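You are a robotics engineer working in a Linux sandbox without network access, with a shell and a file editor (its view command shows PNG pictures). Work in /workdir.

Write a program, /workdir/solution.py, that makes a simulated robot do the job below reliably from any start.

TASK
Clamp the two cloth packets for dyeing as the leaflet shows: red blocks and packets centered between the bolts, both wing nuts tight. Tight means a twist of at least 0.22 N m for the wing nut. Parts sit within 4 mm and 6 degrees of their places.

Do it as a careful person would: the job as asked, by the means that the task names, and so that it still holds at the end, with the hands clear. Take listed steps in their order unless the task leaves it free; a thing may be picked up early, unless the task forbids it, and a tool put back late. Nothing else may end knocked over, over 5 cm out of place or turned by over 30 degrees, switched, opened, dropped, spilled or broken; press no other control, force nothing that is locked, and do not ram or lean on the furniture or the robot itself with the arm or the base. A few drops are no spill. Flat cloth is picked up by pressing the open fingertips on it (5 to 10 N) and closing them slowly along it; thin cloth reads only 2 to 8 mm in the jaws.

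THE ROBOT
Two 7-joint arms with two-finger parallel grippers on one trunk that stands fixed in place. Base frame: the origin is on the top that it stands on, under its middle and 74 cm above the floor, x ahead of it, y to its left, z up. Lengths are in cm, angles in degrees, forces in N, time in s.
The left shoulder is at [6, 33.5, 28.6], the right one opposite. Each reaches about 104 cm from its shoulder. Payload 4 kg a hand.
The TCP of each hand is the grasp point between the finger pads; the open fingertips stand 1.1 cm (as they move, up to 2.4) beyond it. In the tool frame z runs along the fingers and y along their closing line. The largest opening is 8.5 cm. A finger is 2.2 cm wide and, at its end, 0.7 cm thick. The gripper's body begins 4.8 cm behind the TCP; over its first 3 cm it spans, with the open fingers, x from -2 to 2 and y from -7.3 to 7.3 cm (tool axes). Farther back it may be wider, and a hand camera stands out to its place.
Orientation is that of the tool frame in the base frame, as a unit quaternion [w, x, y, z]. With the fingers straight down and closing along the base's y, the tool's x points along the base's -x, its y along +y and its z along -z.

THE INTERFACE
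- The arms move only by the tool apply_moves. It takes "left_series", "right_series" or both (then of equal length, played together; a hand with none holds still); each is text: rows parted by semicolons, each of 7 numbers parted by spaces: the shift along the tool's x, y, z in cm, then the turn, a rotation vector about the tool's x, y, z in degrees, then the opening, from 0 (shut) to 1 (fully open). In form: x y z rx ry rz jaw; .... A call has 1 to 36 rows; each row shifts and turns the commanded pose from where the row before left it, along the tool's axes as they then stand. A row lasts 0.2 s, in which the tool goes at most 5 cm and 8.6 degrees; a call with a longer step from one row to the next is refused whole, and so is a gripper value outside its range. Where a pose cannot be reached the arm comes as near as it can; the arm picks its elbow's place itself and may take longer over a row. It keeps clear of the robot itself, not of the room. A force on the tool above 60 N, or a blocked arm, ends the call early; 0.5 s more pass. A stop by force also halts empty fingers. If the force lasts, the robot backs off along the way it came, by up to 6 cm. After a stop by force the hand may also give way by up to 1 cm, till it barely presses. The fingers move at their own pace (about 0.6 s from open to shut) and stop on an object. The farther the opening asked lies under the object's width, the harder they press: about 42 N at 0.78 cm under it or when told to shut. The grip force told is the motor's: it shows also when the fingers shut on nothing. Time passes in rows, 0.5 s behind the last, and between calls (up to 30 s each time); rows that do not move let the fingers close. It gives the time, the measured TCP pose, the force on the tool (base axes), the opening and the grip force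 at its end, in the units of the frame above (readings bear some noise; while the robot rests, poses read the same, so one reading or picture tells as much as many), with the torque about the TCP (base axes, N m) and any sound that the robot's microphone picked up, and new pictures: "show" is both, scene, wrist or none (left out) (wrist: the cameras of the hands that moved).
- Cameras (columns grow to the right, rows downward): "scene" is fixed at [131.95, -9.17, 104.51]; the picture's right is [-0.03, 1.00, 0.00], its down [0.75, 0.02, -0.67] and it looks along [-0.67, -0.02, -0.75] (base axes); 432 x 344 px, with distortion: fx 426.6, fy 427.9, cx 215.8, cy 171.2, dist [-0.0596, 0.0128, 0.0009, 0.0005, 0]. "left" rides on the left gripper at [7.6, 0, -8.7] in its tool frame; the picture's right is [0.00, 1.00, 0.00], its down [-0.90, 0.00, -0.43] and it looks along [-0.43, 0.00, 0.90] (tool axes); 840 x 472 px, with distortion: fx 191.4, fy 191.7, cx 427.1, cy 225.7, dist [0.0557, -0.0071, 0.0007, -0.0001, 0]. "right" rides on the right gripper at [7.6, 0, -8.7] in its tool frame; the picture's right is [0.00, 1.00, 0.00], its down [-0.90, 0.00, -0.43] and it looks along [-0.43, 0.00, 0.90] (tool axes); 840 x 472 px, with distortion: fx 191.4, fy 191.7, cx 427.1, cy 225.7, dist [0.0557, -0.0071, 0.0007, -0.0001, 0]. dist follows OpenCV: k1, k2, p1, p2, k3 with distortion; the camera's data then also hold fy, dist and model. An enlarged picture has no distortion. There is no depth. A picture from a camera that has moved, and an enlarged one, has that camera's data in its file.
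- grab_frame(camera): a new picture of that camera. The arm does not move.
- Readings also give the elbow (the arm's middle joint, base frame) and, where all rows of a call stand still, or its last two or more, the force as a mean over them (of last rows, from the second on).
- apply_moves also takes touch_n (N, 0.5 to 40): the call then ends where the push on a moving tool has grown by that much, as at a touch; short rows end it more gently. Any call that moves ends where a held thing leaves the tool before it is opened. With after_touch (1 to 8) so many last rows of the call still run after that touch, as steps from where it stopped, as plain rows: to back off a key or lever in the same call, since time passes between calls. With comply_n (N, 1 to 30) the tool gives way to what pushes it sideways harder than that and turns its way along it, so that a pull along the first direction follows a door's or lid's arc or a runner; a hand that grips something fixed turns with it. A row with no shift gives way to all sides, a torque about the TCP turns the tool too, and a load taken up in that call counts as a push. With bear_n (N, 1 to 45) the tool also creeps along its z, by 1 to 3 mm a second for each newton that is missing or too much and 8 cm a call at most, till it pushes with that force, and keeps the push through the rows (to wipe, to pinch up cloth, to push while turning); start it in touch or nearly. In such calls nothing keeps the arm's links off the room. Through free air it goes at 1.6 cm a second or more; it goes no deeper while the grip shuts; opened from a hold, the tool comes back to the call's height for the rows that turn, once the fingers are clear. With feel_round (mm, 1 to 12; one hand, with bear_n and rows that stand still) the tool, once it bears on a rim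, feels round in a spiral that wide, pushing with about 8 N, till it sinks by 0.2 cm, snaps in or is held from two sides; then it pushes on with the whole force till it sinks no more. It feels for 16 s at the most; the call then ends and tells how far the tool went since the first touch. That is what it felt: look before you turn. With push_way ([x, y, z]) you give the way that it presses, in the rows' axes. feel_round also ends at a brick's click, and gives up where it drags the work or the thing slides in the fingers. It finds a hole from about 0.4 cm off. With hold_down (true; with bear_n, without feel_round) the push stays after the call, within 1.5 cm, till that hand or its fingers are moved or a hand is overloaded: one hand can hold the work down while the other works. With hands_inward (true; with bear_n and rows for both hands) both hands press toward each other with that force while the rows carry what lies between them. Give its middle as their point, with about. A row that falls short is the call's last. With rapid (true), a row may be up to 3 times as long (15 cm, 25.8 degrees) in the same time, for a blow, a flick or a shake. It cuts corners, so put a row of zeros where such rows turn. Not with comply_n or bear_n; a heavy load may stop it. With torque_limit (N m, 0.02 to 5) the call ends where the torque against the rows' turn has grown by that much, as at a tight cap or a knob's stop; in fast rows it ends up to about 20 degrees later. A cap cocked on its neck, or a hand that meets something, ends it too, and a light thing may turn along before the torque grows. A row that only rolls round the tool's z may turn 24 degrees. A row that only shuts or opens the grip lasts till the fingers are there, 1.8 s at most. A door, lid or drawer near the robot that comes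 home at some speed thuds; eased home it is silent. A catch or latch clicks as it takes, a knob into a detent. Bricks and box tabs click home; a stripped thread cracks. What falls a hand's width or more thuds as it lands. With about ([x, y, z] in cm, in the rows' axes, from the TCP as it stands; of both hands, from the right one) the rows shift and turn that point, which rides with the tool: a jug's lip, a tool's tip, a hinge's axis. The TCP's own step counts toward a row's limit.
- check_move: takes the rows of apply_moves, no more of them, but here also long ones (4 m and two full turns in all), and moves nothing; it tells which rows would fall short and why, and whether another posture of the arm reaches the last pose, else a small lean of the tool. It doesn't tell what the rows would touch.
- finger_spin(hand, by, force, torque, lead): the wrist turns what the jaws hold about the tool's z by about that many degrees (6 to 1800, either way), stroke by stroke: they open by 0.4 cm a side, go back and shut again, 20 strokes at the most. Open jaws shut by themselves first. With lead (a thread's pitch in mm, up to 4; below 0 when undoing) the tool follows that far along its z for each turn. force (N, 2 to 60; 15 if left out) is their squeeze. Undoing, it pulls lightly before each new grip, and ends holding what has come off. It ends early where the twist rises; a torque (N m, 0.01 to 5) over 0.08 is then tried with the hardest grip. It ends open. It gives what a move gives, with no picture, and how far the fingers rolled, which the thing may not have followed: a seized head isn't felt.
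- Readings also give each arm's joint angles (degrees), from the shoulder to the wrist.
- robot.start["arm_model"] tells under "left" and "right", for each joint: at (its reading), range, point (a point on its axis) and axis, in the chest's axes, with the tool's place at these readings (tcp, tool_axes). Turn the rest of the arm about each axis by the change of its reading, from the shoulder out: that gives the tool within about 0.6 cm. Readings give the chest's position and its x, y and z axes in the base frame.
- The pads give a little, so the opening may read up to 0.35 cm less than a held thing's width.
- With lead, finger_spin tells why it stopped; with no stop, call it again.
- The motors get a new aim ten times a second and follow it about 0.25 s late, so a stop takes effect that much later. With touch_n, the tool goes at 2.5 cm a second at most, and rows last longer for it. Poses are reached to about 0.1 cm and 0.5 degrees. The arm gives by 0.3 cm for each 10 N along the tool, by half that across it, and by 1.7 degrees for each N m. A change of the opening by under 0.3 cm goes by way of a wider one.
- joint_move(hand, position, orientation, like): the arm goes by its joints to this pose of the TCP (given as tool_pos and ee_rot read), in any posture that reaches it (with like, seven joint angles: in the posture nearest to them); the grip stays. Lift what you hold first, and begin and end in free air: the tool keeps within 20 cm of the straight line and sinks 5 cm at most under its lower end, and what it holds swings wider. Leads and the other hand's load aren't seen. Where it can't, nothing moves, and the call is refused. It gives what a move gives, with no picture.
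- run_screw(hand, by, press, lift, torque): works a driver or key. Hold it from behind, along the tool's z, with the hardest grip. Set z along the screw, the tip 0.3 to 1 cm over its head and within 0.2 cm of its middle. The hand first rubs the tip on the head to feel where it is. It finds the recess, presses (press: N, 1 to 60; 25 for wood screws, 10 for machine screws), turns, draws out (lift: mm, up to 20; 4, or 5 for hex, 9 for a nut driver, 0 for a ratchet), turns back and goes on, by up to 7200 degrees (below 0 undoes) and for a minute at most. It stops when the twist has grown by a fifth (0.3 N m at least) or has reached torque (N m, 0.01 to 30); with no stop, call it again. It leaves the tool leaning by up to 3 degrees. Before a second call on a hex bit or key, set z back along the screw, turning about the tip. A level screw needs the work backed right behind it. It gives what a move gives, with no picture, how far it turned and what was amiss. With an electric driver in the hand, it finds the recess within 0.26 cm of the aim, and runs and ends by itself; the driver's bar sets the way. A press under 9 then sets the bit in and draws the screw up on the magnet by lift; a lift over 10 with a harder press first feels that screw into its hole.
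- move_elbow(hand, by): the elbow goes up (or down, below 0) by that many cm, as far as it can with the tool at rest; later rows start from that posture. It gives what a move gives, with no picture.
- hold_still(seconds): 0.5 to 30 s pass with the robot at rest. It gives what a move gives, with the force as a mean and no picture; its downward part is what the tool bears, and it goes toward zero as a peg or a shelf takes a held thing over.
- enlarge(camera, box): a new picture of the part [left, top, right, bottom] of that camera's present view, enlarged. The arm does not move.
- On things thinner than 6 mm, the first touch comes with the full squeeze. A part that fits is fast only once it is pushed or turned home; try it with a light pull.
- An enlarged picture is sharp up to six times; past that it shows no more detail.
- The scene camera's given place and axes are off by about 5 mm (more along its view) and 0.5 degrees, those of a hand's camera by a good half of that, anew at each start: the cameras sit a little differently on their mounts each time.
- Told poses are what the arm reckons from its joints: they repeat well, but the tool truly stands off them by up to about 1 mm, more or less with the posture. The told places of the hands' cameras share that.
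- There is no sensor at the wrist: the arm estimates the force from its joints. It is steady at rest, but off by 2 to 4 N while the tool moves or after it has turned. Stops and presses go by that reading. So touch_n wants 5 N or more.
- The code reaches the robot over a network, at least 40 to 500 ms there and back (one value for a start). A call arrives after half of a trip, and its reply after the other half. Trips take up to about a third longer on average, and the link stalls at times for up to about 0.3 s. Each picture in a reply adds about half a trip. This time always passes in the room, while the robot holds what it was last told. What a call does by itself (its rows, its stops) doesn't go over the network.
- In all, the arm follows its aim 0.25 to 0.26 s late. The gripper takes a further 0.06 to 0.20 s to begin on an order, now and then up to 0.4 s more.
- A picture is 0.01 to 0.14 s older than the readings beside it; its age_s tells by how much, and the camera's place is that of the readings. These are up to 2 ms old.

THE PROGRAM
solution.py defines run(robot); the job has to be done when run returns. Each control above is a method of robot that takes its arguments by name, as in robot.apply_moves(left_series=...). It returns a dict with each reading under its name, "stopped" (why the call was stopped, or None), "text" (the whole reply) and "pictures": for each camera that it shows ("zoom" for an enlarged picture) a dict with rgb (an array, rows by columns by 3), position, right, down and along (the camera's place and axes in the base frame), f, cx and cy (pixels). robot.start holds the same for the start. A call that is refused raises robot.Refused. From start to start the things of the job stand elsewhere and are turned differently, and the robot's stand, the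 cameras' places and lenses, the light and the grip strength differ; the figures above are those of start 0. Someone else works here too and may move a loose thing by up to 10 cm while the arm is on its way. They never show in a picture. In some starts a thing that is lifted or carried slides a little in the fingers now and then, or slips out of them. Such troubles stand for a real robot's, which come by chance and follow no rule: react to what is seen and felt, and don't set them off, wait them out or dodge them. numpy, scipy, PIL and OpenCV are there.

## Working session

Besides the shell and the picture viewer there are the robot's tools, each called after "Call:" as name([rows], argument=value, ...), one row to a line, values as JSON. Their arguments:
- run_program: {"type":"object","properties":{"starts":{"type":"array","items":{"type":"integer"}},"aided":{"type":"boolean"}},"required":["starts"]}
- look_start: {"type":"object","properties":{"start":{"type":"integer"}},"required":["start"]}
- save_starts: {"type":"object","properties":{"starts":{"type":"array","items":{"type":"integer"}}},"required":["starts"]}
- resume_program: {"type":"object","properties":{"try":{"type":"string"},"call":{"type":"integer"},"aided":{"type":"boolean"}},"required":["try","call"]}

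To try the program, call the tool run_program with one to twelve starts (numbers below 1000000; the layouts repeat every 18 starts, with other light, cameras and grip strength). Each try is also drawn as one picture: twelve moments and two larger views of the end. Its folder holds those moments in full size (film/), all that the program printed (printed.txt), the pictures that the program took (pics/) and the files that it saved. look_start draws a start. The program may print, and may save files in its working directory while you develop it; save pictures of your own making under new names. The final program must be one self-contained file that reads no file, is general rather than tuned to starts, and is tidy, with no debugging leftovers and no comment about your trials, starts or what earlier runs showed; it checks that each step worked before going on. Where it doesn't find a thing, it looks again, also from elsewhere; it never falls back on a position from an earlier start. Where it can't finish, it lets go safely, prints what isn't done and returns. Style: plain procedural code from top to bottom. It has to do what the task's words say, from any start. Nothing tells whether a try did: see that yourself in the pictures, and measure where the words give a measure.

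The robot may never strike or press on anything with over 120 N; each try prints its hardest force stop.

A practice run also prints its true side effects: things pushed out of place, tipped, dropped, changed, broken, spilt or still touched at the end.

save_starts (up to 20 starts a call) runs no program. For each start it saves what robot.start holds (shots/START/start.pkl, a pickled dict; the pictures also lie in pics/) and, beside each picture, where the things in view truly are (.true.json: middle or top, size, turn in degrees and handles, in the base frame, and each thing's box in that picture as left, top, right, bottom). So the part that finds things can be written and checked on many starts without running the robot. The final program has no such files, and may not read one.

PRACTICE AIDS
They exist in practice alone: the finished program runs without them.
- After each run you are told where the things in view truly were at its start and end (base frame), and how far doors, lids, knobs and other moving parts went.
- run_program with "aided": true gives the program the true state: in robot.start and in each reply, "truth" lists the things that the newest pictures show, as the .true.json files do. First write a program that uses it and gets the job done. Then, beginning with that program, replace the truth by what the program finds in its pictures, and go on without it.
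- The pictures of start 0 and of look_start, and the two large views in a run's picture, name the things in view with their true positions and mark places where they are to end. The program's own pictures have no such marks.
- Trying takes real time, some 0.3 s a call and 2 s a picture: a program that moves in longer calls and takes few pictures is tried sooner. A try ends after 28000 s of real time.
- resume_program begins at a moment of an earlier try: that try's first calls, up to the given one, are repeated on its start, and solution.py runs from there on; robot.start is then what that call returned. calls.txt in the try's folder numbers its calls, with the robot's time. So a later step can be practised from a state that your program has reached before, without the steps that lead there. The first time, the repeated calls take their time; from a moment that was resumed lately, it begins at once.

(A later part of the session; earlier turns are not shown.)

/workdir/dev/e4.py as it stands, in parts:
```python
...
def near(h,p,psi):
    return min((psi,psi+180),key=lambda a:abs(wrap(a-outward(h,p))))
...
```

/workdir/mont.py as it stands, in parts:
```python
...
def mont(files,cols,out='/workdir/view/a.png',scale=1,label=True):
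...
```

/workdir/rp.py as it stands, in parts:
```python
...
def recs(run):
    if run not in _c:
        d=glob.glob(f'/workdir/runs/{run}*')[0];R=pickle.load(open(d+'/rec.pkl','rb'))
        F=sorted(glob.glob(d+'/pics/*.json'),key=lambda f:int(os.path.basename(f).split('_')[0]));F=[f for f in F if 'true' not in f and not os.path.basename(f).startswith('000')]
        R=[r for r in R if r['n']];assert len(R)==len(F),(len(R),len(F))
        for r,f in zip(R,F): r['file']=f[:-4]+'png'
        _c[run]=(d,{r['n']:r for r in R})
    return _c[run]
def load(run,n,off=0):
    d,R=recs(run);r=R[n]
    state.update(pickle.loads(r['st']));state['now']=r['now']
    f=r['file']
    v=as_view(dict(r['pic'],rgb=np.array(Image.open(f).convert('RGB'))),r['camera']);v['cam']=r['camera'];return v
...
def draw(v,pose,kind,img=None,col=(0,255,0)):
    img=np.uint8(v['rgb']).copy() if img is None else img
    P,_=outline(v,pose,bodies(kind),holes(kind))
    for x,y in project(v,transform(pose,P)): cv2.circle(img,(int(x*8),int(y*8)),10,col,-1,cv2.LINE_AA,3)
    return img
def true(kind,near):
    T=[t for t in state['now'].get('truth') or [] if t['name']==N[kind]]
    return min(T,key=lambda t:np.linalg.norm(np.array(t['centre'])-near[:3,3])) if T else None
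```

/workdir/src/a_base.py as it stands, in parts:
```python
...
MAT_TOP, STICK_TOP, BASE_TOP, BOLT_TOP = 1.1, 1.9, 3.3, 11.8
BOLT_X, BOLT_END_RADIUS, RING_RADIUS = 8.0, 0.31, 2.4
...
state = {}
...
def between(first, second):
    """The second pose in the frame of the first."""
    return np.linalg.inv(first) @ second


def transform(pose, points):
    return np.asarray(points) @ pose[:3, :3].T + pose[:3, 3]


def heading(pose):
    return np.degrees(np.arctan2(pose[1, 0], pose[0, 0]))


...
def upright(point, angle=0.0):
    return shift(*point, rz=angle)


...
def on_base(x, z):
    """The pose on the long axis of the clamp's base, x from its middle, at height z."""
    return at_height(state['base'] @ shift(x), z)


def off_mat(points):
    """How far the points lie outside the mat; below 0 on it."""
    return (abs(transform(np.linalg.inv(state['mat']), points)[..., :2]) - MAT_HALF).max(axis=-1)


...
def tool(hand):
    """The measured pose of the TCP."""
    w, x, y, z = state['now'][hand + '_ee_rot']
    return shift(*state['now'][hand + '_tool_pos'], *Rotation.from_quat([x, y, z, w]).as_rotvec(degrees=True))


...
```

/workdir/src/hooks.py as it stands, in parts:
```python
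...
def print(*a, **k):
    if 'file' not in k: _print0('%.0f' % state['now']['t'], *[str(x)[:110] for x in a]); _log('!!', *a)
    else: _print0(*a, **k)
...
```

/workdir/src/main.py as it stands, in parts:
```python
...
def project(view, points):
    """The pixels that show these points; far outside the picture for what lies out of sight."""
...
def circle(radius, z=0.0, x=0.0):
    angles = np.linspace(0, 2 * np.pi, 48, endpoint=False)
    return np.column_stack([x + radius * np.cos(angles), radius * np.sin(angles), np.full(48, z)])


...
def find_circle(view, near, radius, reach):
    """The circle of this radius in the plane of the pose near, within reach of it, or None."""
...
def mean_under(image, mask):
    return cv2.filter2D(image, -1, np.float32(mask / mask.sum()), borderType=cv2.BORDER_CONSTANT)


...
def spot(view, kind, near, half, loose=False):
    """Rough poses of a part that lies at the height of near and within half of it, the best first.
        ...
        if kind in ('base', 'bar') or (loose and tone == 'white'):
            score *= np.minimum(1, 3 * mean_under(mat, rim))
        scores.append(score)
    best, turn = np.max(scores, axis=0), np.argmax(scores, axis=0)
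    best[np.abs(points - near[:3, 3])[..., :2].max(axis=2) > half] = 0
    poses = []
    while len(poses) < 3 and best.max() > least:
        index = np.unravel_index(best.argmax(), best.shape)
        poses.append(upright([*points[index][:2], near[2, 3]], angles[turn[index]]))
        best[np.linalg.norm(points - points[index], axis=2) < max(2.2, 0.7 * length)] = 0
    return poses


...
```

```bash
cd /workdir && sed -n '421,$p' src/c_task.py; cat src/hooks.py; cat build.sh; cat ed.py
```

```text
    release(hand, NUT_OPENING if kind == 'nut' else width + 1.4)


def install(kind, level, side):
    """Fetches one part and puts it in its place, till a look at the clamp shows it there."""
    carried, guess = False, None
    for _ in range(12):
        try:
            goal, part, view = on_base(side * BOLT_X, level), None, None
            if carried:
                hand = best_hand(goal, goal)
                part = find_on_clamp(hand, kind, level, side)
                goal, carried = on_base(side * BOLT_X, level), False
            if part is None:
                hand, part, view = find_loose(kind, goal, guess)
            elif apart(part, goal) < (0.7 if side else 0.25) and (kind in ROUND or abs(wrap(heading(part) - heading(goal), 180)) < 3):
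                return
            if kind == 'bar':
                sight_base(hand)
            held = pick(hand, kind, part, view)
            askew = (tilt(held) > 2 and kind != 'washer') or opening(hand) > KIT[kind][2] + 0.2
            if askew or spare_reach(hand, at_height(goal, CRUISE) @ FINGERS_DOWN) < 0:
                guess = set_down(hand)
            else:
                carried, guess = True, None
                place(hand, kind, level, side)
        except (RuntimeError, state['robot'].Refused) as trouble:
            print('Trying again:', trouble)
            guess = let_go()
    raise RuntimeError('the %s could not be put in its place' % kind)


# ---------------------------------------------------------------- the wing nuts

def rolls(pose, angle, stride, width):
    """A course that rolls the hand about its own axis; above 0 it screws a nut down."""
    turns = np.linspace(0, angle, int(abs(angle) / stride - 1e-6) + 2)[1:]
    return [(pose @ shift(rz=turn), width) for turn in turns]


def start_nut(hand, held):
    """Turns the held nut about its own axis, pressing lightly, so that the thread takes it."""
    axis, height = shift(*held[:2, 3]), tool(hand)[2, 3]
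    course = [(pose @ np.linalg.inv(axis), 0) for pose, _ in rolls(state['aim'][hand] @ axis, 250, 8, 0)]
    if play(hand, course, bear_n=4) or tool(hand)[2, 3] < height - 0.5:
        raise RuntimeError('the nut does not start on its bolt')


def reach_nut(hand, side):
    """Brings the open hand round the nut on this bolt."""
    rough = on_base(side * BOLT_X, state['nuts'][side])
    travel(hand, over(hand, rough, outward(hand, rough), CAMERA_X))
    above = look_at(hand, box(rough, 3, 3, 1, 1))
    nut = measure(above, 'nut', rough)
    if nut is None:
        raise RuntimeError('a nut does not show on its bolt')
    middle = outward(hand, nut) + 20
    angle = middle + wrap(heading(nut) - FLAT_ANGLE - middle, 180)
    travel(hand, over(hand, nut, angle, 0, CRUISE - 1), NUT_OPENING)

    # The rays from two places meet at the bore. Its height only checks the count of the turns.
    bore = nut @ shift(z=KIT['nut'][3])
    aside = look_at(hand, box(bore, 2, 2))
    second = find_circle(aside, bore, HOLE_RADIUS['nut'], 0.6)
    if second is None:
        raise RuntimeError('a nut does not show on its bolt')
    eyes = [view['pose'][:3, 3] for view in (above, aside)]
    rays = [found[:3, 3] - eye for found, eye in zip((bore, second), eyes)]
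    shares = np.linalg.lstsq(np.column_stack([rays[0], -rays[1]]), eyes[1] - eyes[0], rcond=None)[0]
    x, y, z = (eyes[0] + shares[0] * rays[0] + eyes[1] + shares[1] * rays[1]) / 2 - [0, 0, KIT['nut'][3]]
    if abs(z - state['nuts'][side]) > 0.22:
        state['nuts'][side] = np.clip(z, NUT_LOW, BOLT_TOP)
    state['base'] = shift(*[x, y] - rough[:2, 3]) @ state['base']

    grasp = upright([x, y, state['nuts'][side] + 0.4 + tip_depth(KIT['nut'][2])], angle) @ FINGERS_DOWN
    settle(hand, at_height(grasp, CRUISE - 1), 0.1)
    if lower(hand, tool(hand)[2, 3] - grasp[2, 3], 8, stride=0.4) and tool(hand)[2, 3] > grasp[2, 3] + 0.3:
        raise RuntimeError('the fingers met something beside a nut')
    settle(hand, grasp, 0.07)


def grip_nut(hand):
    """Shuts the fingers on the nut's hub, half a turn further back if the wrist has run out."""
    aim, course = state['aim'][hand], []
    if swing(hand, aim) < -75:
        course = [(aim, NUT_OPENING)] + rolls(aim, -180, 22.5, NUT_OPENING)
        aim = course[-1][0]
        course.append((aim, NUT_OPENING))
    if play(hand, course + [(aim, 0)]) or not 1.2 < opening(hand) < 1.9:
        raise RuntimeError('the fingers did not close well on a nut')


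def run_down(side):
    """Screws the nut down till it is just over its washer, counting the turns."""
    bolt = on_base(side * BOLT_X, BOLT_TOP)
    hand = best_hand(bolt, bolt)
    for _ in range(4):
        reach_nut(hand, side)
        angle = (state['nuts'][side] - NUT_LOW) / PITCH * 360
        if angle < 10:
            return
        while angle > 5:
            grip_nut(hand)
            aim = state['aim'][hand]
            stroke = min(angle, swing(hand, aim) + 90)
            pressed = aim @ shift(z=PITCH * stroke / 360)
            if play(hand, [(pressed, 0)] + rolls(pressed, stroke, 20, 0)):
                raise RuntimeError('a nut does not turn freely')
            state['nuts'][side] -= PITCH * stroke / 360
            angle -= stroke
        release(hand, NUT_OPENING)
    raise RuntimeError('a nut does not run down its bolt')


def torque(hand):
    """The torque about the vertical that the tool bears at rest."""
    return np.mean([call('hold_still', seconds=0.5)[hand + '_wrist_torque'][2] for _ in range(2)])


def hold_base(hand, side):
    """Presses the loose base down at one end. The hand leans away from the bar and from the other arm."""
    sight_base(hand)
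    end, nut = on_base(side * 9.8, BASE_TOP + 0.7), on_base(-side * BOLT_X, 0)
    end = end @ shift(rz=90 if between(state['mat'], end)[1, 1] < 0 else -90)
    far, near = (end @ shift(way * 3.8) @ shift(ry=lean) @ shift(-way * 1.1, 0, tip_depth(0)) @ FINGERS_DOWN
                 for way, lean in ((1, 20), (-1, -35)))
    shoulder = upright(state['shoulder'][hand])
    pose = far if apart(end, shoulder) < apart(nut, shoulder) and spare_reach(hand, far) > 2 else near
    travel(hand, pose @ shift(z=-3), 0)
    move(hand, pose, stride=1.5)
    lower(hand, 1.2, 6, stride=0.2)
    downward = [round(float(value), 3) for value in -tool(hand)[2, :3]]
    play(hand, [(state['aim'][hand], 0)] * 5, bear_n=12, push_way=downward, hold_down=True)
    if abs(tool(hand)[2, 3] - pose[2, 3] + 0.7) > 0.45:
        raise RuntimeError('the fingers do not rest on the base')


def turn_nut(hand, side, most):
    """Turns the nut in steps, by this angle at the most. Returns whether it is tight.

    The torque reading drifts as the wrist turns, so the twist is taken from how far the reading
    falls when the fingers open.
    """
    reach_nut(hand, side)
    step = 15
    while step > 0:
        grip_nut(hand)
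        play(hand, rolls(state['aim'][hand], step, 2.5, 0), torque_limit=TWIST + 0.2)
        held = torque(hand)
        set_opening(hand, NUT_OPENING)
        twist = held - torque(hand)
        if twist > TWIST:
            return True
        most -= step
        step = min(most, 20 if twist > 0.15 else 35)
    return False


def tighten(side, most):
    """Turns one nut while the other hand holds the base. Returns whether it is tight."""
    hand, helper = HANDS if on_base(side, 0)[1, 3] > state['base'][1, 3] else HANDS[::-1]
    try:
        hold_base(helper, -side)
        state['working'].discard(helper)
        return turn_nut(hand, side, most)
    finally:
        state['working'].add(helper)
        move(helper, shift(z=0.8) @ state['aim'][helper] @ shift(z=-3), stride=1.5)
        let_go()


def keep_trying(step, *arguments):
    for _ in range(3):
        try:
            return step(*arguments)
        except (RuntimeError, state['robot'].Refused) as trouble:
            print('Trying again:', trouble)
            let_go()
            sight_base(best_hand(state['base'], state['base']))
    return step(*arguments)


def tighten_both():
    """Turns the nuts in turn till one after the other proves tight.

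    Neither may run far ahead: a tilted bar squeezes the upper block out of its place.
    """
    other_tight = False
    for index, side in enumerate((-1, 1) * 8):
        tight = keep_trying(tighten, side, 120 if index else 60)
        if tight and other_tight:
            return
        other_tight = tight
    raise RuntimeError('the nuts do not come tight')


# ---------------------------------------------------------------- the job

def begin(robot):
    start = robot.start
    state.clear()
    state.update(robot=robot, now=dict(start), working=set(HANDS), held=None, base=None, mat=None, top=BASE_TOP, nuts={},
                 aim={}, jaw={}, shoulder={}, wrist_way={}, lens={}, mount={}, mat_tone={})
    for hand in HANDS:
        arm = start['arm_model'][hand]
        state['shoulder'][hand] = np.add(start['chest position'], np.dot(arm['point'][1], start['chest axes']))
        state['wrist_way'][hand] = -np.sign(np.dot(arm['axis'][6], arm['tool_axes'][2]))
        state['aim'][hand], state['jaw'][hand], state['mount'][hand] = tool(hand), FULL_OPENING, np.eye(4)
        view = as_view(start['pictures'][hand], hand)
        state['lens'][hand] = dict(view, in_tool=between(tool(hand), view['told']))


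def run(robot):
    begin(robot)
    to_do = [kind for kind, _, _ in STEPS] + ['tightening the nuts']
    try:
        for hand in HANDS:
            park(hand)
        find_base()
        find_mat()
        for kind, level, side in STEPS:
            install(kind, level, side)
            state['top'] = max(state['top'], level + KIT[kind][3])
            if kind == 'nut':
                state['nuts'][side] = NUT_STARTED
                keep_trying(run_down, side)
            to_do.pop(0)
        tighten_both()
        print('Done: the packets are clamped and both wing nuts are tight.')
    except (RuntimeError, LookupError, robot.Refused) as trouble:
        print('Gave up: %s. Not done: %s.' % (trouble, ', '.join(to_do)))
    try:
        let_go()
        for hand in sorted(state['working']):
            park(hand)
    except (RuntimeError, robot.Refused) as trouble:
        print('The hands could not be taken clear:', trouble)


# ======== development hooks (not in the final program)
import pickle as _pk, time as _time, traceback as _tb
_LOG = open('log.txt', 'w')
_REC = []
np.set_printoptions(precision=2, suppress=True, linewidth=200)
def _log(*a):
    print('%6.1f' % state.get('now', {}).get('t', 0), *a, file=_LOG, flush=True)
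def _fmt(v):
    if isinstance(v, np.ndarray) and v.shape == (4, 4):
        if v[2, 2] < 0: n = numbers(v @ FINGERS_DOWN); return 'D[%.2f %.2f %.2f|h%.1f t%.1f]' % (*v[:3, 3], heading(v), tilt(v))
        return '[%.2f %.2f %.2f|h%.1f t%.1f]' % (*v[:3, 3], heading(v), tilt(v))
    if isinstance(v, dict): return 'view%s' % v.get('n', '')
    if isinstance(v, (list, tuple)): return '(' + ' '.join(_fmt(x) for x in v) + ')'
    if isinstance(v, np.ndarray) and v.size > 8: return 'arr'
    if isinstance(v, float): return '%.2f' % v
    return str(v)
_NAMES = {'block': 'resist block', 'white packet': 'cloth packet', 'yellow packet': 'cloth packet', 'bar': 'clamp bar', 'washer': 'steel washer', 'nut': 'wing nut', 'base': 'clamp base'}
def _true(kind, near):
    T = [t for t in state['now'].get('truth') or [] if t['name'] == _NAMES[kind]]
    if not T or near is None: return ''
    t = min(T, key=lambda t: np.linalg.norm(np.array(t['centre']) - near[:3, 3]))
    return 'TRUE %s y%s t%s z%s' % (t['centre'], t['yaw'], t['tilt'], t['foot_top_z'][0])
_N = [0]
_call0 = call
_prev = {}
def call(name, **a):
    r = _call0(name, **a); _N[0] += 1
    for h in HANDS:
        if h + '_series' in a:
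            _log('   #%d' % _N[0], h[0], len(a[h + '_series'].split(';')), {k: v for k, v in a.items() if 'series' not in k} or '', _fmt(tool(h)), 'w', r[h + '_grip_width'], 'F', r[h + '_force'], 'Tz', r[h + '_wrist_torque'][2], 'J', ' '.join('%.0f' % j for j in r[h + '_joint angles']), (r['stopped'] or '')[:150],
                 [l for l in r['text'].split('\n') if not l.startswith(('left', 'right', 'chest', 't:', 'stopped'))] or '')
    if name == 'joint_move': _log('   #%d JOINT' % _N[0], a['hand'], _fmt(tool(a['hand'])), r[a['hand'] + '_joint angles'], r['stopped'])
    if r.get('truth'):
        s = sorted((t['name'][-6:], *t['centre'], t.get('yaw'), t.get('tilt')) for t in r['truth'] if t['name'] in _NAMES.values())
        ch = [x for x in s if x not in _prev]
        _prev.update({x: 1 for x in s})
        if ch: _log('        truth', ' '.join('%s(%s %s %s y%s t%s)' % x for x in ch))
    return r
_as_view0 = as_view
def as_view(picture, camera):
    v = _as_view0(picture, camera); v['n'] = _N[0]
    _REC.append(dict(n=_N[0], camera=camera, pic={k: x for k, x in picture.items() if k != 'rgb'}, now={k: x for k, x in state['now'].items() if k not in ('pictures', 'text', 'arm_model')},
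                     st=_pk.dumps({k: state[k] for k in ('base', 'mat', 'top', 'nuts', 'held', 'mount', 'mat_tone', 'shoulder')})))
    return v
def _wrap(name):
    f = globals()[name]
    def g(*a, **k):
        t0 = _time.process_time()
        if name in ('install', 'run_down', 'tighten', 'set_down', 'place', 'let_go', 'calibrate', 'park'): _log('==', name, _fmt(a))
        r = f(*a, **k)
        x = ''
        if name == 'measure': x = _true(a[1], r if r is not None else a[2])
        if name == 'measure_held': x = 'cm' + ('d ' + str(numbers(between(a[2], r))) if r is not None else '') + ' ' + _true(a[1], a[2])
        if name in ('fix_base', 'fix_bolt', 'calibrate', 'sight_bolt'): x = _fmt(state['base']) + ' ' + _true('base', state['base'])
        if name == 'reach_nut': x = str(state['nuts'])
        if name == 'find_mat': x = _fmt(state['mat'])
        if name == 'calibrate': x += str(numbers(state['mount'][a[0]]))
        if name == 'fit':
            if a[2]: _log('      fit', a[1], 'share %.2f' % r[1])
        elif name == 'find_circle': _log('      circle', _fmt(a[0]), a[2], _fmt(r))
        else: _log(name, _fmt(a), '->', _fmt(r), x, 'c%.1f' % (_time.process_time() - t0))
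        return r
    globals()[name] = g
for _n in 'install run_down tighten set_down place let_go calibrate measure measure_held fix_base fix_bolt find_mat fit find_circle spot plan_grasp pick reach_nut torque hold_base turn_nut find_on_clamp'.split(): _wrap(_n)
_print0 = print
def print(*a, **k):
    if 'file' not in k: _print0('%.0f' % state['now']['t'], *[str(x)[:110] for x in a]); _log('!!', *a)
    else: _print0(*a, **k)
_run0 = run
def run(robot):
    try: _run0(robot)
    except Exception:
        _log(_tb.format_exc()); _print0(_tb.format_exc()[-400:])
    _pk.dump(_REC, open('rec.pkl', 'wb'))
#!/bin/bash
cd /workdir; cat src/a_base.py src/b_vision.py src/c_task.py > src/main.py
if [ "$1" = dev ]; then cat src/main.py src/hooks.py $2 > solution.py; else cp src/main.py solution.py; fi
python3 -m py_compile solution.py && python3 -m pyflakes src/main.py 2>/dev/null; wc -l solution.py
def sub(f,a,b):
    f='/workdir/src/'+{'a':'a_base.py','b':'b_vision.py','c':'c_task.py','h':'hooks.py'}[f]
    s=open(f).read();assert s.count(a)==1,(f,a,s.count(a));open(f,'w').write(s.replace(a,b))
def fn(f,name,new):
    import re
    f='/workdir/src/'+{'a':'a_base.py','b':'b_vision.py','c':'c_task.py','h':'hooks.py'}[f]
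    s=open(f).read();m=re.search(r'^def %s\(.*?(?=^\n\n(?:def |# -)|\Z)'%name,s,re.S|re.M);assert m,name
    new=new.strip('\n')
    open(f,'w').write(s[:m.start()]+(new+'\n' if new else '')+s[m.end()+(0 if new else 2):])
```

```bash
cd /workdir && cat rp.py mont.py; ls runs | tail -15; for p in "369 499" "374 442" "377 429"; do set -- $p; echo == $1; grep -v 'spot\|truth' runs/025_start$1/log.txt | awk -v t=$2 '$1>t-6 && $1<t+1' | sed 's/ J .*//' | cut -c1-190; done
```

```text
import sys,pickle,json,glob,os;sys.path.insert(0,'/workdir/src')
import main;from main import *
from PIL import Image
import mont
np.set_printoptions(precision=2,suppress=True,linewidth=200)
N={'block': 'resist block', 'white packet': 'cloth packet', 'yellow packet': 'cloth packet', 'bar': 'clamp bar', 'washer': 'steel washer', 'nut': 'wing nut', 'base': 'clamp base'}
_c={}
def recs(run):
    if run not in _c:
        d=glob.glob(f'/workdir/runs/{run}*')[0];R=pickle.load(open(d+'/rec.pkl','rb'))
        F=sorted(glob.glob(d+'/pics/*.json'),key=lambda f:int(os.path.basename(f).split('_')[0]));F=[f for f in F if 'true' not in f and not os.path.basename(f).startswith('000')]
        R=[r for r in R if r['n']];assert len(R)==len(F),(len(R),len(F))
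        for r,f in zip(R,F): r['file']=f[:-4]+'png'
        _c[run]=(d,{r['n']:r for r in R})
    return _c[run]
def load(run,n,off=0):
    d,R=recs(run);r=R[n]
    state.update(pickle.loads(r['st']));state['now']=r['now']
    f=r['file']
    v=as_view(dict(r['pic'],rgb=np.array(Image.open(f).convert('RGB'))),r['camera']);v['cam']=r['camera'];return v
COL={'mat':(0,0,255),'white':(255,255,255),'wood':(160,90,30),'yellow':(255,255,0),'red':(255,0,0)}
def labels(v):
    return np.uint8(np.clip(sum(v[k][...,None]*np.array(c) for k,c in COL.items()),0,255))
def draw(v,pose,kind,img=None,col=(0,255,0)):
    img=np.uint8(v['rgb']).copy() if img is None else img
    P,_=outline(v,pose,bodies(kind),holes(kind))
    for x,y in project(v,transform(pose,P)): cv2.circle(img,(int(x*8),int(y*8)),10,col,-1,cv2.LINE_AA,3)
    return img
def true(kind,near):
    T=[t for t in state['now'].get('truth') or [] if t['name']==N[kind]]
    return min(T,key=lambda t:np.linalg.norm(np.array(t['centre'])-near[:3,3])) if T else None
import sys,glob,numpy as np
from PIL import Image,ImageDraw
def mont(files,cols,out='/workdir/view/a.png',scale=1,label=True):
    a=[Image.open(f).convert('RGB') if isinstance(f,str) else Image.fromarray(f) for f in files]
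    a=[i.resize((int(i.width*scale),int(i.height*scale)),Image.LANCZOS) if scale!=1 else i for i in a]
    w=max(i.width for i in a);h=max(i.height for i in a);rows=-(-len(a)//cols)
    M=Image.new('RGB',(w*cols,h*rows));D=ImageDraw.Draw(M)
    for k,i in enumerate(a):
        M.paste(i,(k%cols*w,k//cols*h))
        if label and isinstance(files[k],str): D.text((k%cols*w+2,k//cols*h+2),files[k].replace('runs/','')[-40:],fill=(255,255,0))
    M.save(out)
if __name__=='__main__':
    mont(sys.argv[3:],int(sys.argv[1]),scale=float(sys.argv[2]))
022_start3
023_start3
024_start3
025_start360
025_start364
025_start365
025_start367
025_start368
025_start369
025_start370
025_start371
025_start372
025_start374
025_start376
025_start377
== 369
 493.4    #256 l 2  D[75.39 13.88 7.49|h42.8 t0.3] w 1.44 F [0.6, 0.8, 0.8] Tz 0.01
 493.4 pick (left nut [75.31 13.83 1.10|h65.1 t0.0] view249) -> D[-0.06 0.00 2.60|h-22.5 t0.0]  c0.2
 493.4 == place (left nut 11.70 -1)
 498.6    #257 l 23  D[40.94 -7.11 15.60|h79.3 t0.2] w 1.44 F [-0.9, -0.9, 1.6] Tz 0.01
 498.6       fit yellow share 0.49
 498.6       fit yellow share 0.50
 498.6       fit yellow share 0.34
 498.6       fit yellow share 0.18
 498.6       fit rgb share 0.75
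 498.6 measure_held (view258 nut [40.94 -7.17 13.00|h101.8 t0.2]) -> [40.95 -7.21 13.00|h102.1 t1.5] cmd [-0.04 -0.01 -0.   -0.01  1.25  0.31] TRUE [41.0, -7.2, 14.0] y102.0 t0 z13.0 c0.2
 498.6       circle view258 0.31 None
 498.6 fix_bolt (view258 -1) -> False [47.29 2.67 1.10|h45.1 t0.0] TRUE [47.2, 2.7, 6.4] y44.0 t0 z1.1 c0.0
 498.6 !! Trying again: the bolt is no longer where it was
 498.6 == let_go ()
 498.6 == set_down (left)
 499.9    #259 l 1  D[40.96 -7.12 17.97|h79.1 t0.3] w 1.44 F [-0.8, -0.5, -1.9] Tz 0.02
== 374
 436.8    #234 l 2  D[75.34 13.81 7.58|h42.3 t0.1] w 1.43 F [-2.1, 0.3, 1.5] Tz -0.12
 436.8 pick (left nut [75.39 13.88 1.10|h65.0 t0.0] view228) -> D[0.02 0.00 2.66|h-22.5 t0.0]  c0.2
 436.8 == place (left nut 11.70 -1)
 442.0    #235 l 23  D[40.77 -7.24 15.58|h79.1 t0.1] w 1.43 F [-1.7, 1.7, 3.6] Tz -0.12
 442.0       fit yellow share 0.47
 442.0       fit yellow share 0.48
 442.0       fit yellow share 0.28
 442.0       fit yellow share 0.21
 442.0       fit rgb share 0.77
 442.0 measure_held (view236 nut [40.77 -7.22 12.92|h101.6 t0.1]) -> [40.74 -7.28 12.92|h101.8 t0.5] cmd [-0.05  0.04  0.   -0.    0.56  0.19] TRUE [40.7, -7.3, 14.0] y102.0 t0 z12.9 c0.2
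 442.0       circle view236 0.31 None
 442.0 fix_bolt (view236 -1) -> False [47.14 2.62 1.10|h44.9 t0.0] TRUE [47.1, 2.6, 6.4] y44.0 t0 z1.1 c0.0
 442.0 !! Trying again: the bolt is no longer where it was
 442.0 == let_go ()
 442.0 == set_down (left)
== 377
 423.5    #223 l 2  D[67.08 14.43 7.71|h43.4 t0.3] w 1.44 F [-0.4, 0.2, -0.1] Tz -0.27
 423.5 pick (left nut [67.07 14.56 1.10|h66.0 t0.0] view217) -> D[0.10 0.00 2.70|h-22.5 t0.0]  c0.1
 423.5 == place (left nut 11.70 -1)
 428.9    #224 l 24  D[36.83 -10.96 15.40|h73.2 t0.3] w 1.44 F [-1.0, 0.2, -0.4] Tz 0.04
 428.9       fit yellow share 0.50
 428.9       fit yellow share 0.52
 428.9       fit yellow share 0.39
 428.9       fit yellow share 0.14
 428.9       fit rgb share 0.78
 428.9 measure_held (view225 nut [36.86 -10.86 12.70|h95.7 t0.3]) -> [36.87 -10.91 12.70|h95.9 t0.4] cmd [-0.06 -0.01  0.   -0.    0.58  0.23] TRUE [36.8, -10.9, 13.8] y95.0 t0 z12.7 c0.2
 428.9       circle view225 0.31 None
 428.9 fix_bolt (view225 -1) -> False [43.59 -0.97 1.10|h45.3 t0.0] TRUE [43.5, -0.9, 6.4] y44.0 t0 z1.1 c0.0
 428.9 !! Trying again: the bolt is no longer where it was
 428.9 == let_go ()
 428.9 == set_down (left)
```

```bash
cd /workdir && ./build.sh dev && cat > t.py <<'E'
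from rp import *
ims=[]
for run,n in (('025_start369',258),('025_start374',236),('025_start377',225)):
    v=load(run,n); im=np.uint8(v['rgb']).copy()
    for x,y in project(v,transform(on_base(-8,BOLT_TOP),circle(0.31))): cv2.circle(im,(int(x),int(y)),1,(0,255,0),-1)
    ims.append(im)
mont.mont(ims,2,scale=0.7)
E
python3 t.py
```

```text
1277 solution.py
```

View /workdir/view/a.png

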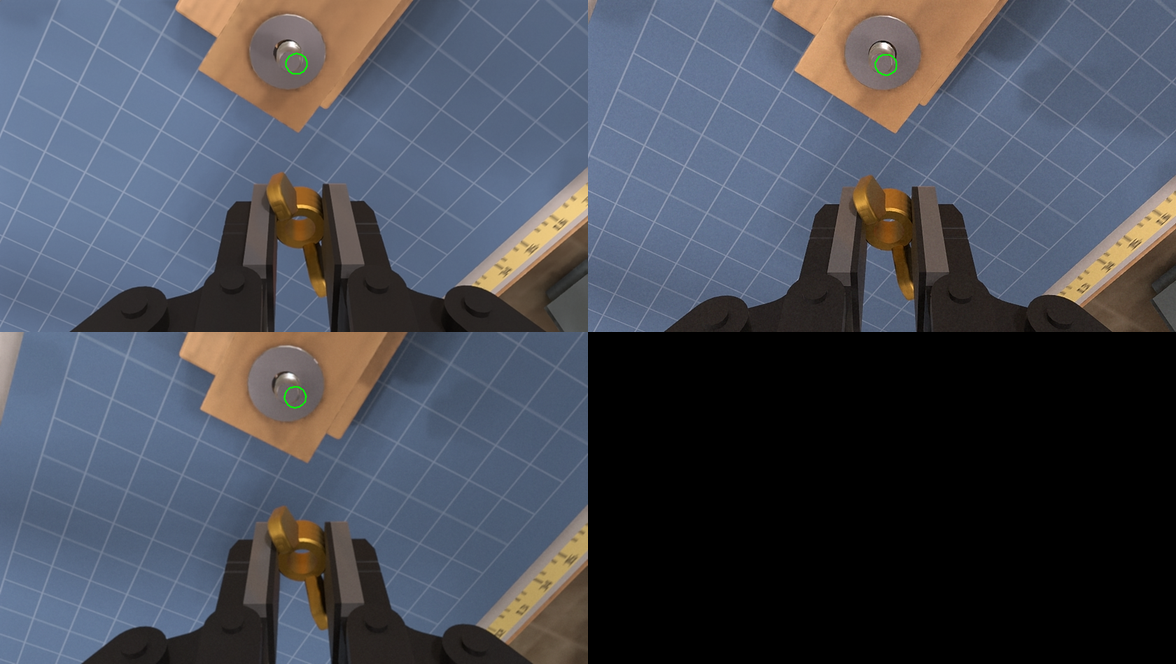

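```bash
cd /workdir && cat > t.py <<'E'
from rp import *
import re
for d in sorted(glob.glob('runs/025_*')):
    run=os.path.basename(d); L=open(d+'/log.txt').read().split('\n')
    for i,l in enumerate(L):
        m=re.search(r'measure_held \(view(\d+) nut',l)
        if not m: continue
        side=[int(re.search(r'nut 11.70 (-?1)',x).group(1)) for x in L[:i] if '== place (' in x and ' nut ' in x][-1]
        v=load(run,int(m.group(1)))
        b=on_base(side*8,0)
        e=find_circle(v,on_base(side*8,BOLT_TOP),BOLT_END_RADIUS,0.8)
        w=find_circle(v,on_base(side*8,10.9),1.2,0.8)
        fr=upright(b[:3,3],heading(tool(v['cam'])))
        t=true('washer',on_base(side*8,10.8))
        f=lambda p: None if p is None else between(fr,p)[:2,3]
        print(run[-3:],side,'end',f(e),'washer',f(w),'true washer',None if t is None else f(upright(t['centre'])), t and t['foot_top_z'])
E
python3 t.py
```

```text
360 1 end [ 0.06 -0.  ] washer [ 0.08 -0.05] true washer [ 0.1  -0.03] [10.7, 10.9]
360 -1 end [0.11 0.18] washer [0.15 0.19] true washer [0.22 0.23] [10.7, 10.9]
364 1 end [0.07 0.13] washer [0.17 0.14] true washer [0.07 0.13] [10.7, 10.9]
364 -1 end [-0.04  0.21] washer [0.03 0.22] true washer [-0.08  0.28] [10.7, 10.9]
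365 1 end [-0.04  0.08] washer [ 0.04 -0.03] true washer [0.02 0.04] [10.7, 10.9]
365 -1 end [0.03 0.38] washer [0.06 0.45] true washer [0.05 0.43] [10.7, 10.9]
367 1 end [0.03 0.08] washer [0.14 0.07] true washer [0.08 0.08] [10.7, 10.9]
367 -1 end [0.03 0.04] washer [0.08 0.  ] true washer [ 0.03 -0.01] [10.7, 10.9]
368 1 end [-0.05 -0.09] washer [-0.22 -0.9 ] true washer [-0.5  -1.51] [10.7, 10.9]
368 -1 end [-0.09  0.31] washer [-0.02  0.33] true washer [-0.03  0.42] [10.7, 10.9]
369 1 end [ 0.02 -0.03] washer [ 0.06 -0.09] true washer [ 0.07 -0.05] [10.7, 10.9]
369 1 end [0.03 0.  ] washer [ 0.06 -0.06] true washer [ 0.09 -0.02] [10.7, 10.9]
369 -1 end None washer [0.1  0.28] true washer [0.05 0.25] [10.7, 10.9]
369 -1 end [-0.01  0.04] washer [0.   0.11] true washer [-0.07  0.1 ] [10.7, 10.9]
370 1 end [ 0.05 -0.01] washer [0.16 0.  ] true washer [0.1  0.05] [10.7, 10.9]
370 -1 end [ 0.28 -0.02] washer [ 0.11 -0.02] true washer [0.03 0.  ] [10.7, 10.9]
371 1 end [-0.02  0.06] washer [0.06 0.05] true washer [ 0.09 -0.01] [10.7, 10.9]
372 1 end [0.06 0.08] washer [0.06 0.08] true washer [-0.06  0.15] [10.7, 10.9]
372 -1 end [0.06 0.21] washer [0.07 0.17] true washer [0.07 0.2 ] [10.7, 10.9]
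374 1 end [0.04 0.04] washer [ 0.06 -0.03] true washer [0.01 0.04] [10.7, 10.9]
374 -1 end None washer [0.08 0.12] true washer [0.02 0.08] [10.7, 10.9]
374 -1 end [0.29 0.07] washer [0.02 0.08] true washer [-0.03  0.04] [10.7, 10.9]
376 1 end [ 0.01 -0.  ] washer [ 0.09 -0.01] true washer [ 0.04 -0.06] [10.7, 10.9]
376 -1 end [0.02 0.11] washer [0.08 0.1 ] true washer [0.08 0.11] [10.7, 10.9]
377 1 end [-0.02 -0.04] washer [ 0.06 -0.08] true washer [ 0.07 -0.1 ] [10.7, 10.9]
377 -1 end None washer [0.15 0.29] true washer [0.07 0.29] [10.7, 10.9]
377 -1 end [0.23 0.04] washer [-0.02  0.08] true washer [-0.09  0.05] [10.7, 10.9]
```

```bash
cd /workdir && grep -n '== install' runs/025_start368/log.txt; awk '/== install \(washer 10.70 1\)/{f=1} /== install \(washer 10.70 -1\)/{f=0} f' runs/025_start368/log.txt | grep -v 'spot' | sed 's/ J .*//' | cut -c1-170 | tail -24; grep -o 'washer([^)]*)' runs/025_start368/log.txt | tail -12
```

```text
56:  43.0 == install (block 3.30 0)
111:  77.0 == install (white packet 4.60 0)
150: 107.7 == install (yellow packet 6.20 0)
190: 138.1 == install (block 7.80 0)
232: 165.6 == install (bar 9.10 0)
314: 245.2 == install (washer 10.70 1)
351: 271.0 == install (washer 10.70 -1)
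401: 305.0 == install (nut 11.70 1)
502: 434.5 == install (nut 11.70 -1)
 256.6    #135 l 3 {'touch_n': 10} D[55.50 14.95 4.55|h0.3 t0.2] w 2.41 F [0.0, -2.2, -0.1] Tz -0.09
 256.6         truth washer(55.5 15.0 2.9 y90.0 t2)
 257.8    #136 l 2  D[55.58 14.96 6.68|h0.3 t0.3] w 2.41 F [1.4, -0.9, -0.4] Tz 0.08
 257.8         truth washer(55.5 15.0 5.0 y90.0 t2)
 257.8 pick (left washer [55.56 14.95 1.90|h0.0 t0.0] view130) -> D[0.02 0.00 1.81|h0.0 t0.0]  c0.2
 257.8 == place (left washer 10.70 1)
 261.8    #137 l 17  D[48.14 5.21 14.82|h-34.1 t0.3] w 2.41 F [0.4, -1.4, -0.1] Tz 0.17
 261.8         truth washer(48.1 5.3 13.1 y56.0 t2)
 261.8       circle view138 1.2 [47.38 5.70 13.21|h-34.1 t0.3]
 261.8 measure_held (view138 washer [48.15 5.20 13.01|h-34.1 t0.3]) -> [47.61 5.55 13.01|h-34.1 t0.3] cmd [-0.64 -0.01 -0.   -0.    0.   -0.  ] TRUE [48.1, 5.3, 13.1] y56
 261.8       circle view138 0.31 [51.50 2.99 11.80|h90.1 t0.0]
 261.8 fix_bolt (view138 1) -> True [51.51 -5.01 1.10|h90.1 t0.0] TRUE [51.5, -5.0, 6.4] y90.0 t0 z1.1 c0.0
 263.8    #139 l 5  D[52.02 2.64 14.15|h-34.1 t0.3] w 2.41 F [-0.2, 0.9, -0.7] Tz 0.05
 263.8         truth washer(52.0 2.7 12.5 y56.0 t2)
 267.7    #140 l 29 {'touch_n': 6} D[52.04 2.64 13.39|h-34.1 t0.3] w 2.41 F [-0.1, -0.1, 1.0] Tz -0.07
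 267.7         truth washer(52.0 2.7 11.8 y56.0 t17)
 269.0    #141 l 2  D[52.04 2.64 13.39|h-34.1 t0.3] w 3.74 F [-1.2, -1.1, 0.4] Tz -0.04
 269.0         truth washer(52.0 2.7 11.6 y55.0 t44)
 269.0 place (left washer 10.70 1) -> None  c0.2
 271.0    #142 l 7  D[45.21 7.28 18.09|h-34.1 t0.3] w 3.74 F [0.4, 0.4, -0.6] Tz 0.19
 271.0       circle view143 1.2 [52.13 2.69 10.90|h90.1 t0.0]
 271.0 measure (view143 washer [51.50 2.99 10.70|h90.1 t0.0]) -> [52.13 2.69 10.70|h0.0 t0.0] TRUE [52.0, 2.7, 11.6] y55.0 t44 z10.6 c0.0
 271.0 find_on_clamp (left washer 10.70 1) -> [52.13 2.69 10.70|h0.0 t0.0]  c0.1
 271.0 install (washer 10.70 1) -> None  c1.2
washer(53.3 2.5 10.9 y53.0 t2)
washer(50.7 -12.8 10.9 y35.0 t3)
washer(53.4 2.5 10.9 y52.0 t3)
washer(50.7 -12.8 10.9 y34.0 t3)
washer(53.5 2.5 10.9 y52.0 t3)
washer(50.0 -12.7 10.7 y34.0 t0)
washer(52.9 2.6 10.8 y51.0 t0)
washer(53.0 2.6 10.8 y51.0 t0)
washer(50.0 -12.7 10.7 y33.0 t0)
washer(50.1 -12.7 10.7 y33.0 t0)
washer(53.1 2.6 10.8 y51.0 t0)
washer(50.1 -12.6 10.8 y33.0 t0)
```

```bash
cd /workdir && cat > t.py <<'E'
from rp import *
ims=[]
v=load('025_start368',138); im=np.uint8(v['rgb']).copy()
p=tool('left')@state['held'][1]
im=draw(v,p,'washer',im); im=draw(v,upright([47.38,5.70,13.01]),'washer',im,(255,0,0)); ims.append(im)
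v=load('025_start368',143); im=np.uint8(v['rgb']).copy(); ims.append(draw(v,on_base(8,10.7),'washer',im))
d,R=recs('025_start368'); ks=[k for k in R if k>143]; print(ks[:12])
import re
for run in ('025_start360','025_start372'):
  L=open(f'runs/{run}/log.txt').read()
  n=int(re.search(r'measure_held \(view(\d+) washer',L).group(1)); v=load(run,n); ims.append(draw(v,tool(v['cam'])@state['held'][1],'washer'))
mont.mont(ims,2,scale=0.75)
E
python3 t.py; grep -h 'measure_held (view[0-9]* washer' runs/025*/log.txt | sed 's/.*cmd//' | cut -c1-100
```

```text
[144, 146, 148, 156, 166, 167, 169, 171, 179, 185, 187, 189]
 [-0.04  0.02  0.    0.   -0.   -0.  ] TRUE [46.0, 1.9, 13.1] y131.0 t2 z12.9 c0.0
 [-0.02  0.04  0.    0.   -0.   -0.  ] TRUE [34.7, -9.3, 13.1] y130.0 t2 z12.9 c0.0
 [-0.03  0.02 -0.   -0.   -0.   -0.  ] TRUE [48.3, 0.5, 13.1] y128.0 t2 z12.9 c0.0
 [ 0.03 -0.01  0.    0.    0.    0.  ] TRUE [48.5, -10.1, 13.2] y44.0 t2 z13.1 c0.0
 [ 0.02  0.   -0.    0.   -0.    0.  ] TRUE [44.8, -12.8, 13.1] y118.0 t2 z12.9 c0.0
 [ 0.02  0.01  0.   -0.   -0.   -0.  ] TRUE [55.7, -23.1, 13.1] y102.0 t1 z12.9 c0.0
 [-0.05  0.01  0.    0.    0.   -0.  ] TRUE [48.3, 0.4, 13.1] y129.0 t1 z13.0 c0.0
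 [-0.   -0.03  0.    0.    0.   -0.  ] TRUE [48.4, -10.1, 12.9] y44.0 t1 z12.8 c0.0
 [-0.64 -0.01 -0.   -0.    0.   -0.  ] TRUE [48.1, 5.3, 13.1] y56.0 t2 z13.0 c0.0
 [-0.06  0.02  0.    0.    0.   -0.  ] TRUE [48.6, -10.0, 13.2] y44.0 t1 z13.1 c0.0
 [-0.    0.01  0.    0.   -0.    0.  ] TRUE [49.2, 10.0, 13.1] y62.0 t2 z13.0 c0.0
 [-0.05 -0.   -0.   -0.    0.    0.  ] TRUE [38.6, -0.2, 13.2] y55.0 t3 z13.0 c0.0
 [-0.07  0.03 -0.    0.    0.   -0.  ] TRUE [48.3, 0.5, 13.1] y127.0 t5 z12.9 c0.0
 [ 0.01  0.    0.   -0.    0.   -0.  ] TRUE [48.4, -10.2, 13.3] y44.0 t2 z13.2 c0.0
 [-0.01  0.01  0.    0.   -0.   -0.  ] TRUE [43.6, 5.1, 13.1] y135.0 t1 z12.9 c0.0
 [ 0.05 -0.   -0.   -0.    0.   -0.  ] TRUE [43.8, -5.2, 13.3] y44.0 t0 z13.2 c0.0
 [-0.01  0.01  0.   -0.   -0.    0.  ] TRUE [49.1, 9.9, 13.1] y61.0 t3 z12.9 c0.0
 [-0. -0.  0.  0. -0.  0.] TRUE [38.5, -0.1, 13.0] y45.0 t3 z12.8 c0.0
 [-0.01  0.    0.    0.    0.    0.  ] TRUE [38.6, -0.4, 13.1] y44.0 t0 z13.0 c0.0
 [-0.    0.02  0.   -0.    0.   -0.  ] TRUE [49.1, 10.1, 13.1] y61.0 t3 z13.0 c0.0
 [-0.02  0.02  0.   -0.    0.   -0.  ] TRUE [38.7, -0.2, 13.2] y44.0 t3 z13.0 c0.0
 [-0.   -0.01 -0.   -0.   -0.   -0.  ] TRUE [44.9, -12.9, 13.0] y118.0 t1 z12.9 c0.0
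 [-0.   -0.04  0.    0.   -0.    0.  ] TRUE [55.8, -23.1, 13.0] y102.0 t2 z12.9 c0.0
 [-0.03 -0.02  0.    0.    0.   -0.  ] TRUE [46.1, 2.0, 13.2] y107.0 t3 z13.0 c0.0
 [-0.01 -0.03  0.    0.    0.   -0.  ] TRUE [34.8, -9.3, 13.2] y130.0 t2 z13.0 c0.0
```

View /workdir/view/a.png

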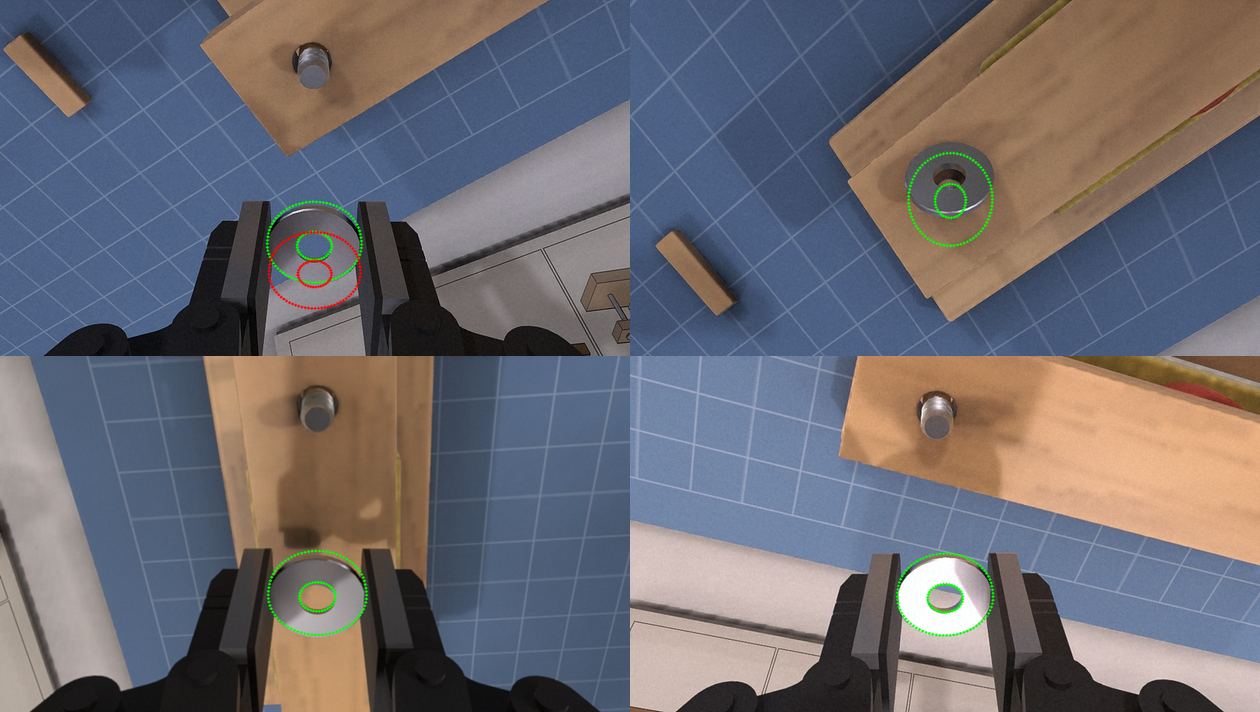

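```bash
cd /workdir && for f in runs/025*/log.txt; do grep -B4 'place (.* washer .*->' $f | grep touch_n | sed 's/.*D\[//' | awk '{printf "%s ", $3}' | sed 's/|h[-0-9.]*//g'; echo -n "| "; done; echo; grep -h 'pick (.* washer' runs/025*/log.txt | sed 's/.*-> D\[//' | awk '{printf "%s ", $3}' | sed 's/|h[-0-9.]*//g'; echo
cat > t.py <<'E'
from rp import *
import re,inspect
src=inspect.getsource(spot).replace("poses.append(upright([*points[index][:2], near[2, 3]], angles[turn[index]]))","poses.append((upright([*points[index][:2], near[2, 3]], angles[turn[index]]),best[index],mean_under(mat,rim)[index],mean_under(own,(outside>1.8)&(outside<3))[index]))")
exec(src)
T=[];F=[]
for d in sorted(glob.glob('runs/025_*')):
    run=os.path.basename(d); L=open(d+'/log.txt').read()
    for m in re.finditer(r'spot \(view(\d+) nut \[([-\d.]+) ([-\d.]+) ([-\d.]+)\S* \S* (\d+)\)',L):
        if m.group(5)!='48': continue
        v=load(run,int(m.group(1)))
        for p,s,mt,far in spot(v,'nut',state['mat'],48,True):
            t=true('nut',p); ok=t and np.linalg.norm(np.array(t['centre'][:2])-p[:2,3])<2.5
            (T if ok else F).append((round(float(s),2),round(float(mt),2),round(float(far),2),round(float(off_mat(p[:3,3])),1),v['cam'][0]))
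print(len(T),sorted(T)[:14]); print(np.percentile([t[2] for t in T],[50,90,100]),np.percentile([t[1] for t in T],[0,10,50])); print(len(F),sorted(F)[::-1][:30])
E
python3 t.py
```

```text
12.54 12.60 | 12.65 12.73 | 12.59 12.61 | 12.71 12.65 | 13.39 12.63 | 12.60 12.84 | 12.72 12.63 | 12.67 12.69 | 12.64 13.13 | 12.66 12.78 | 12.57 12.79 | 13.32 12.57 | 
1.64 1.71 1.72 1.74 1.79 1.75 1.64 1.81 1.81 1.84 1.73 1.81 1.59 1.85 1.81 1.79 1.80 1.76 2.45 1.76 1.80 1.79 1.69 1.83 1.83 
46 [(0.48, 0.82, 0.03, -6.8, 'l'), (0.49, 0.7, 0.0, -13.3, 's'), (0.51, 0.82, 0.05, -12.7, 'l'), (0.51, 0.89, 0.0, -15.1, 's'), (0.53, 0.57, 0.0, -5.4, 's'), (0.54, 0.57, 0.04, -1.9, 'l'), (0.57, 0.85, 0.0, -9.9, 's'), (0.59, 0.82, 0.01, -5.3, 'l'), (0.64, 0.77, 0.02, -3.9, 'l'), (0.66, 0.56, 0.0, -8.4, 'r'), (0.68, 0.52, 0.0, -2.1, 'r'), (0.73, 0.76, 0.0, -11.9, 'l'), (0.76, 0.6, 0.01, -14.0, 'l'), (0.76, 0.75, 0.03, -15.2, 'r')]
[0.01 0.03 0.05] [0.52 0.57 0.78]
133 [(0.79, 0.0, 0.04, 6.1, 's'), (0.69, -0.0, 0.01, 7.9, 's'), (0.69, -0.0, 0.0, 7.7, 'r'), (0.66, 0.13, 0.06, 0.6, 'l'), (0.66, 0.04, 0.05, 1.4, 'l'), (0.66, 0.0, 0.04, 2.1, 'l'), (0.65, 0.12, 0.05, 0.6, 'r'), (0.65, -0.0, 0.06, 4.2, 'r'), (0.63, 0.0, 0.05, 4.0, 'r'), (0.62, 0.07, 0.06, 1.3, 'l'), (0.61, -0.0, 0.12, 2.7, 'l'), (0.6, 0.01, 0.06, 2.3, 'l'), (0.6, -0.0, 0.05, 3.5, 'l'), (0.6, -0.0, 0.02, 5.0, 's'), (0.59, 0.08, 0.06, 1.2, 'l'), (0.59, -0.0, 0.04, 2.5, 'r'), (0.59, -0.0, 0.03, 2.4, 'r'), (0.58, 0.09, 0.08, 1.2, 'l'), (0.58, -0.0, 0.04, 1.1, 'l'), (0.57, 0.11, 0.05, 0.7, 'r'), (0.57, 0.0, 0.08, 2.3, 'l'), (0.57, 0.0, 0.05, 4.2, 'l'), (0.57, -0.0, 0.04, 2.4, 'r'), (0.56, 0.0, 0.03, 2.6, 'r'), (0.56, 0.0, 0.01, 2.7, 'r'), (0.55, 0.12, 0.07, 0.9, 'l'), (0.55, 0.08, 0.07, 1.2, 'l'), (0.55, 0.0, 0.12, 6.4, 's'), (0.55, 0.0, 0.0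, 5.0, 'l'), (0.54, 0.0, 0.02, 2.3, 'r')]
```

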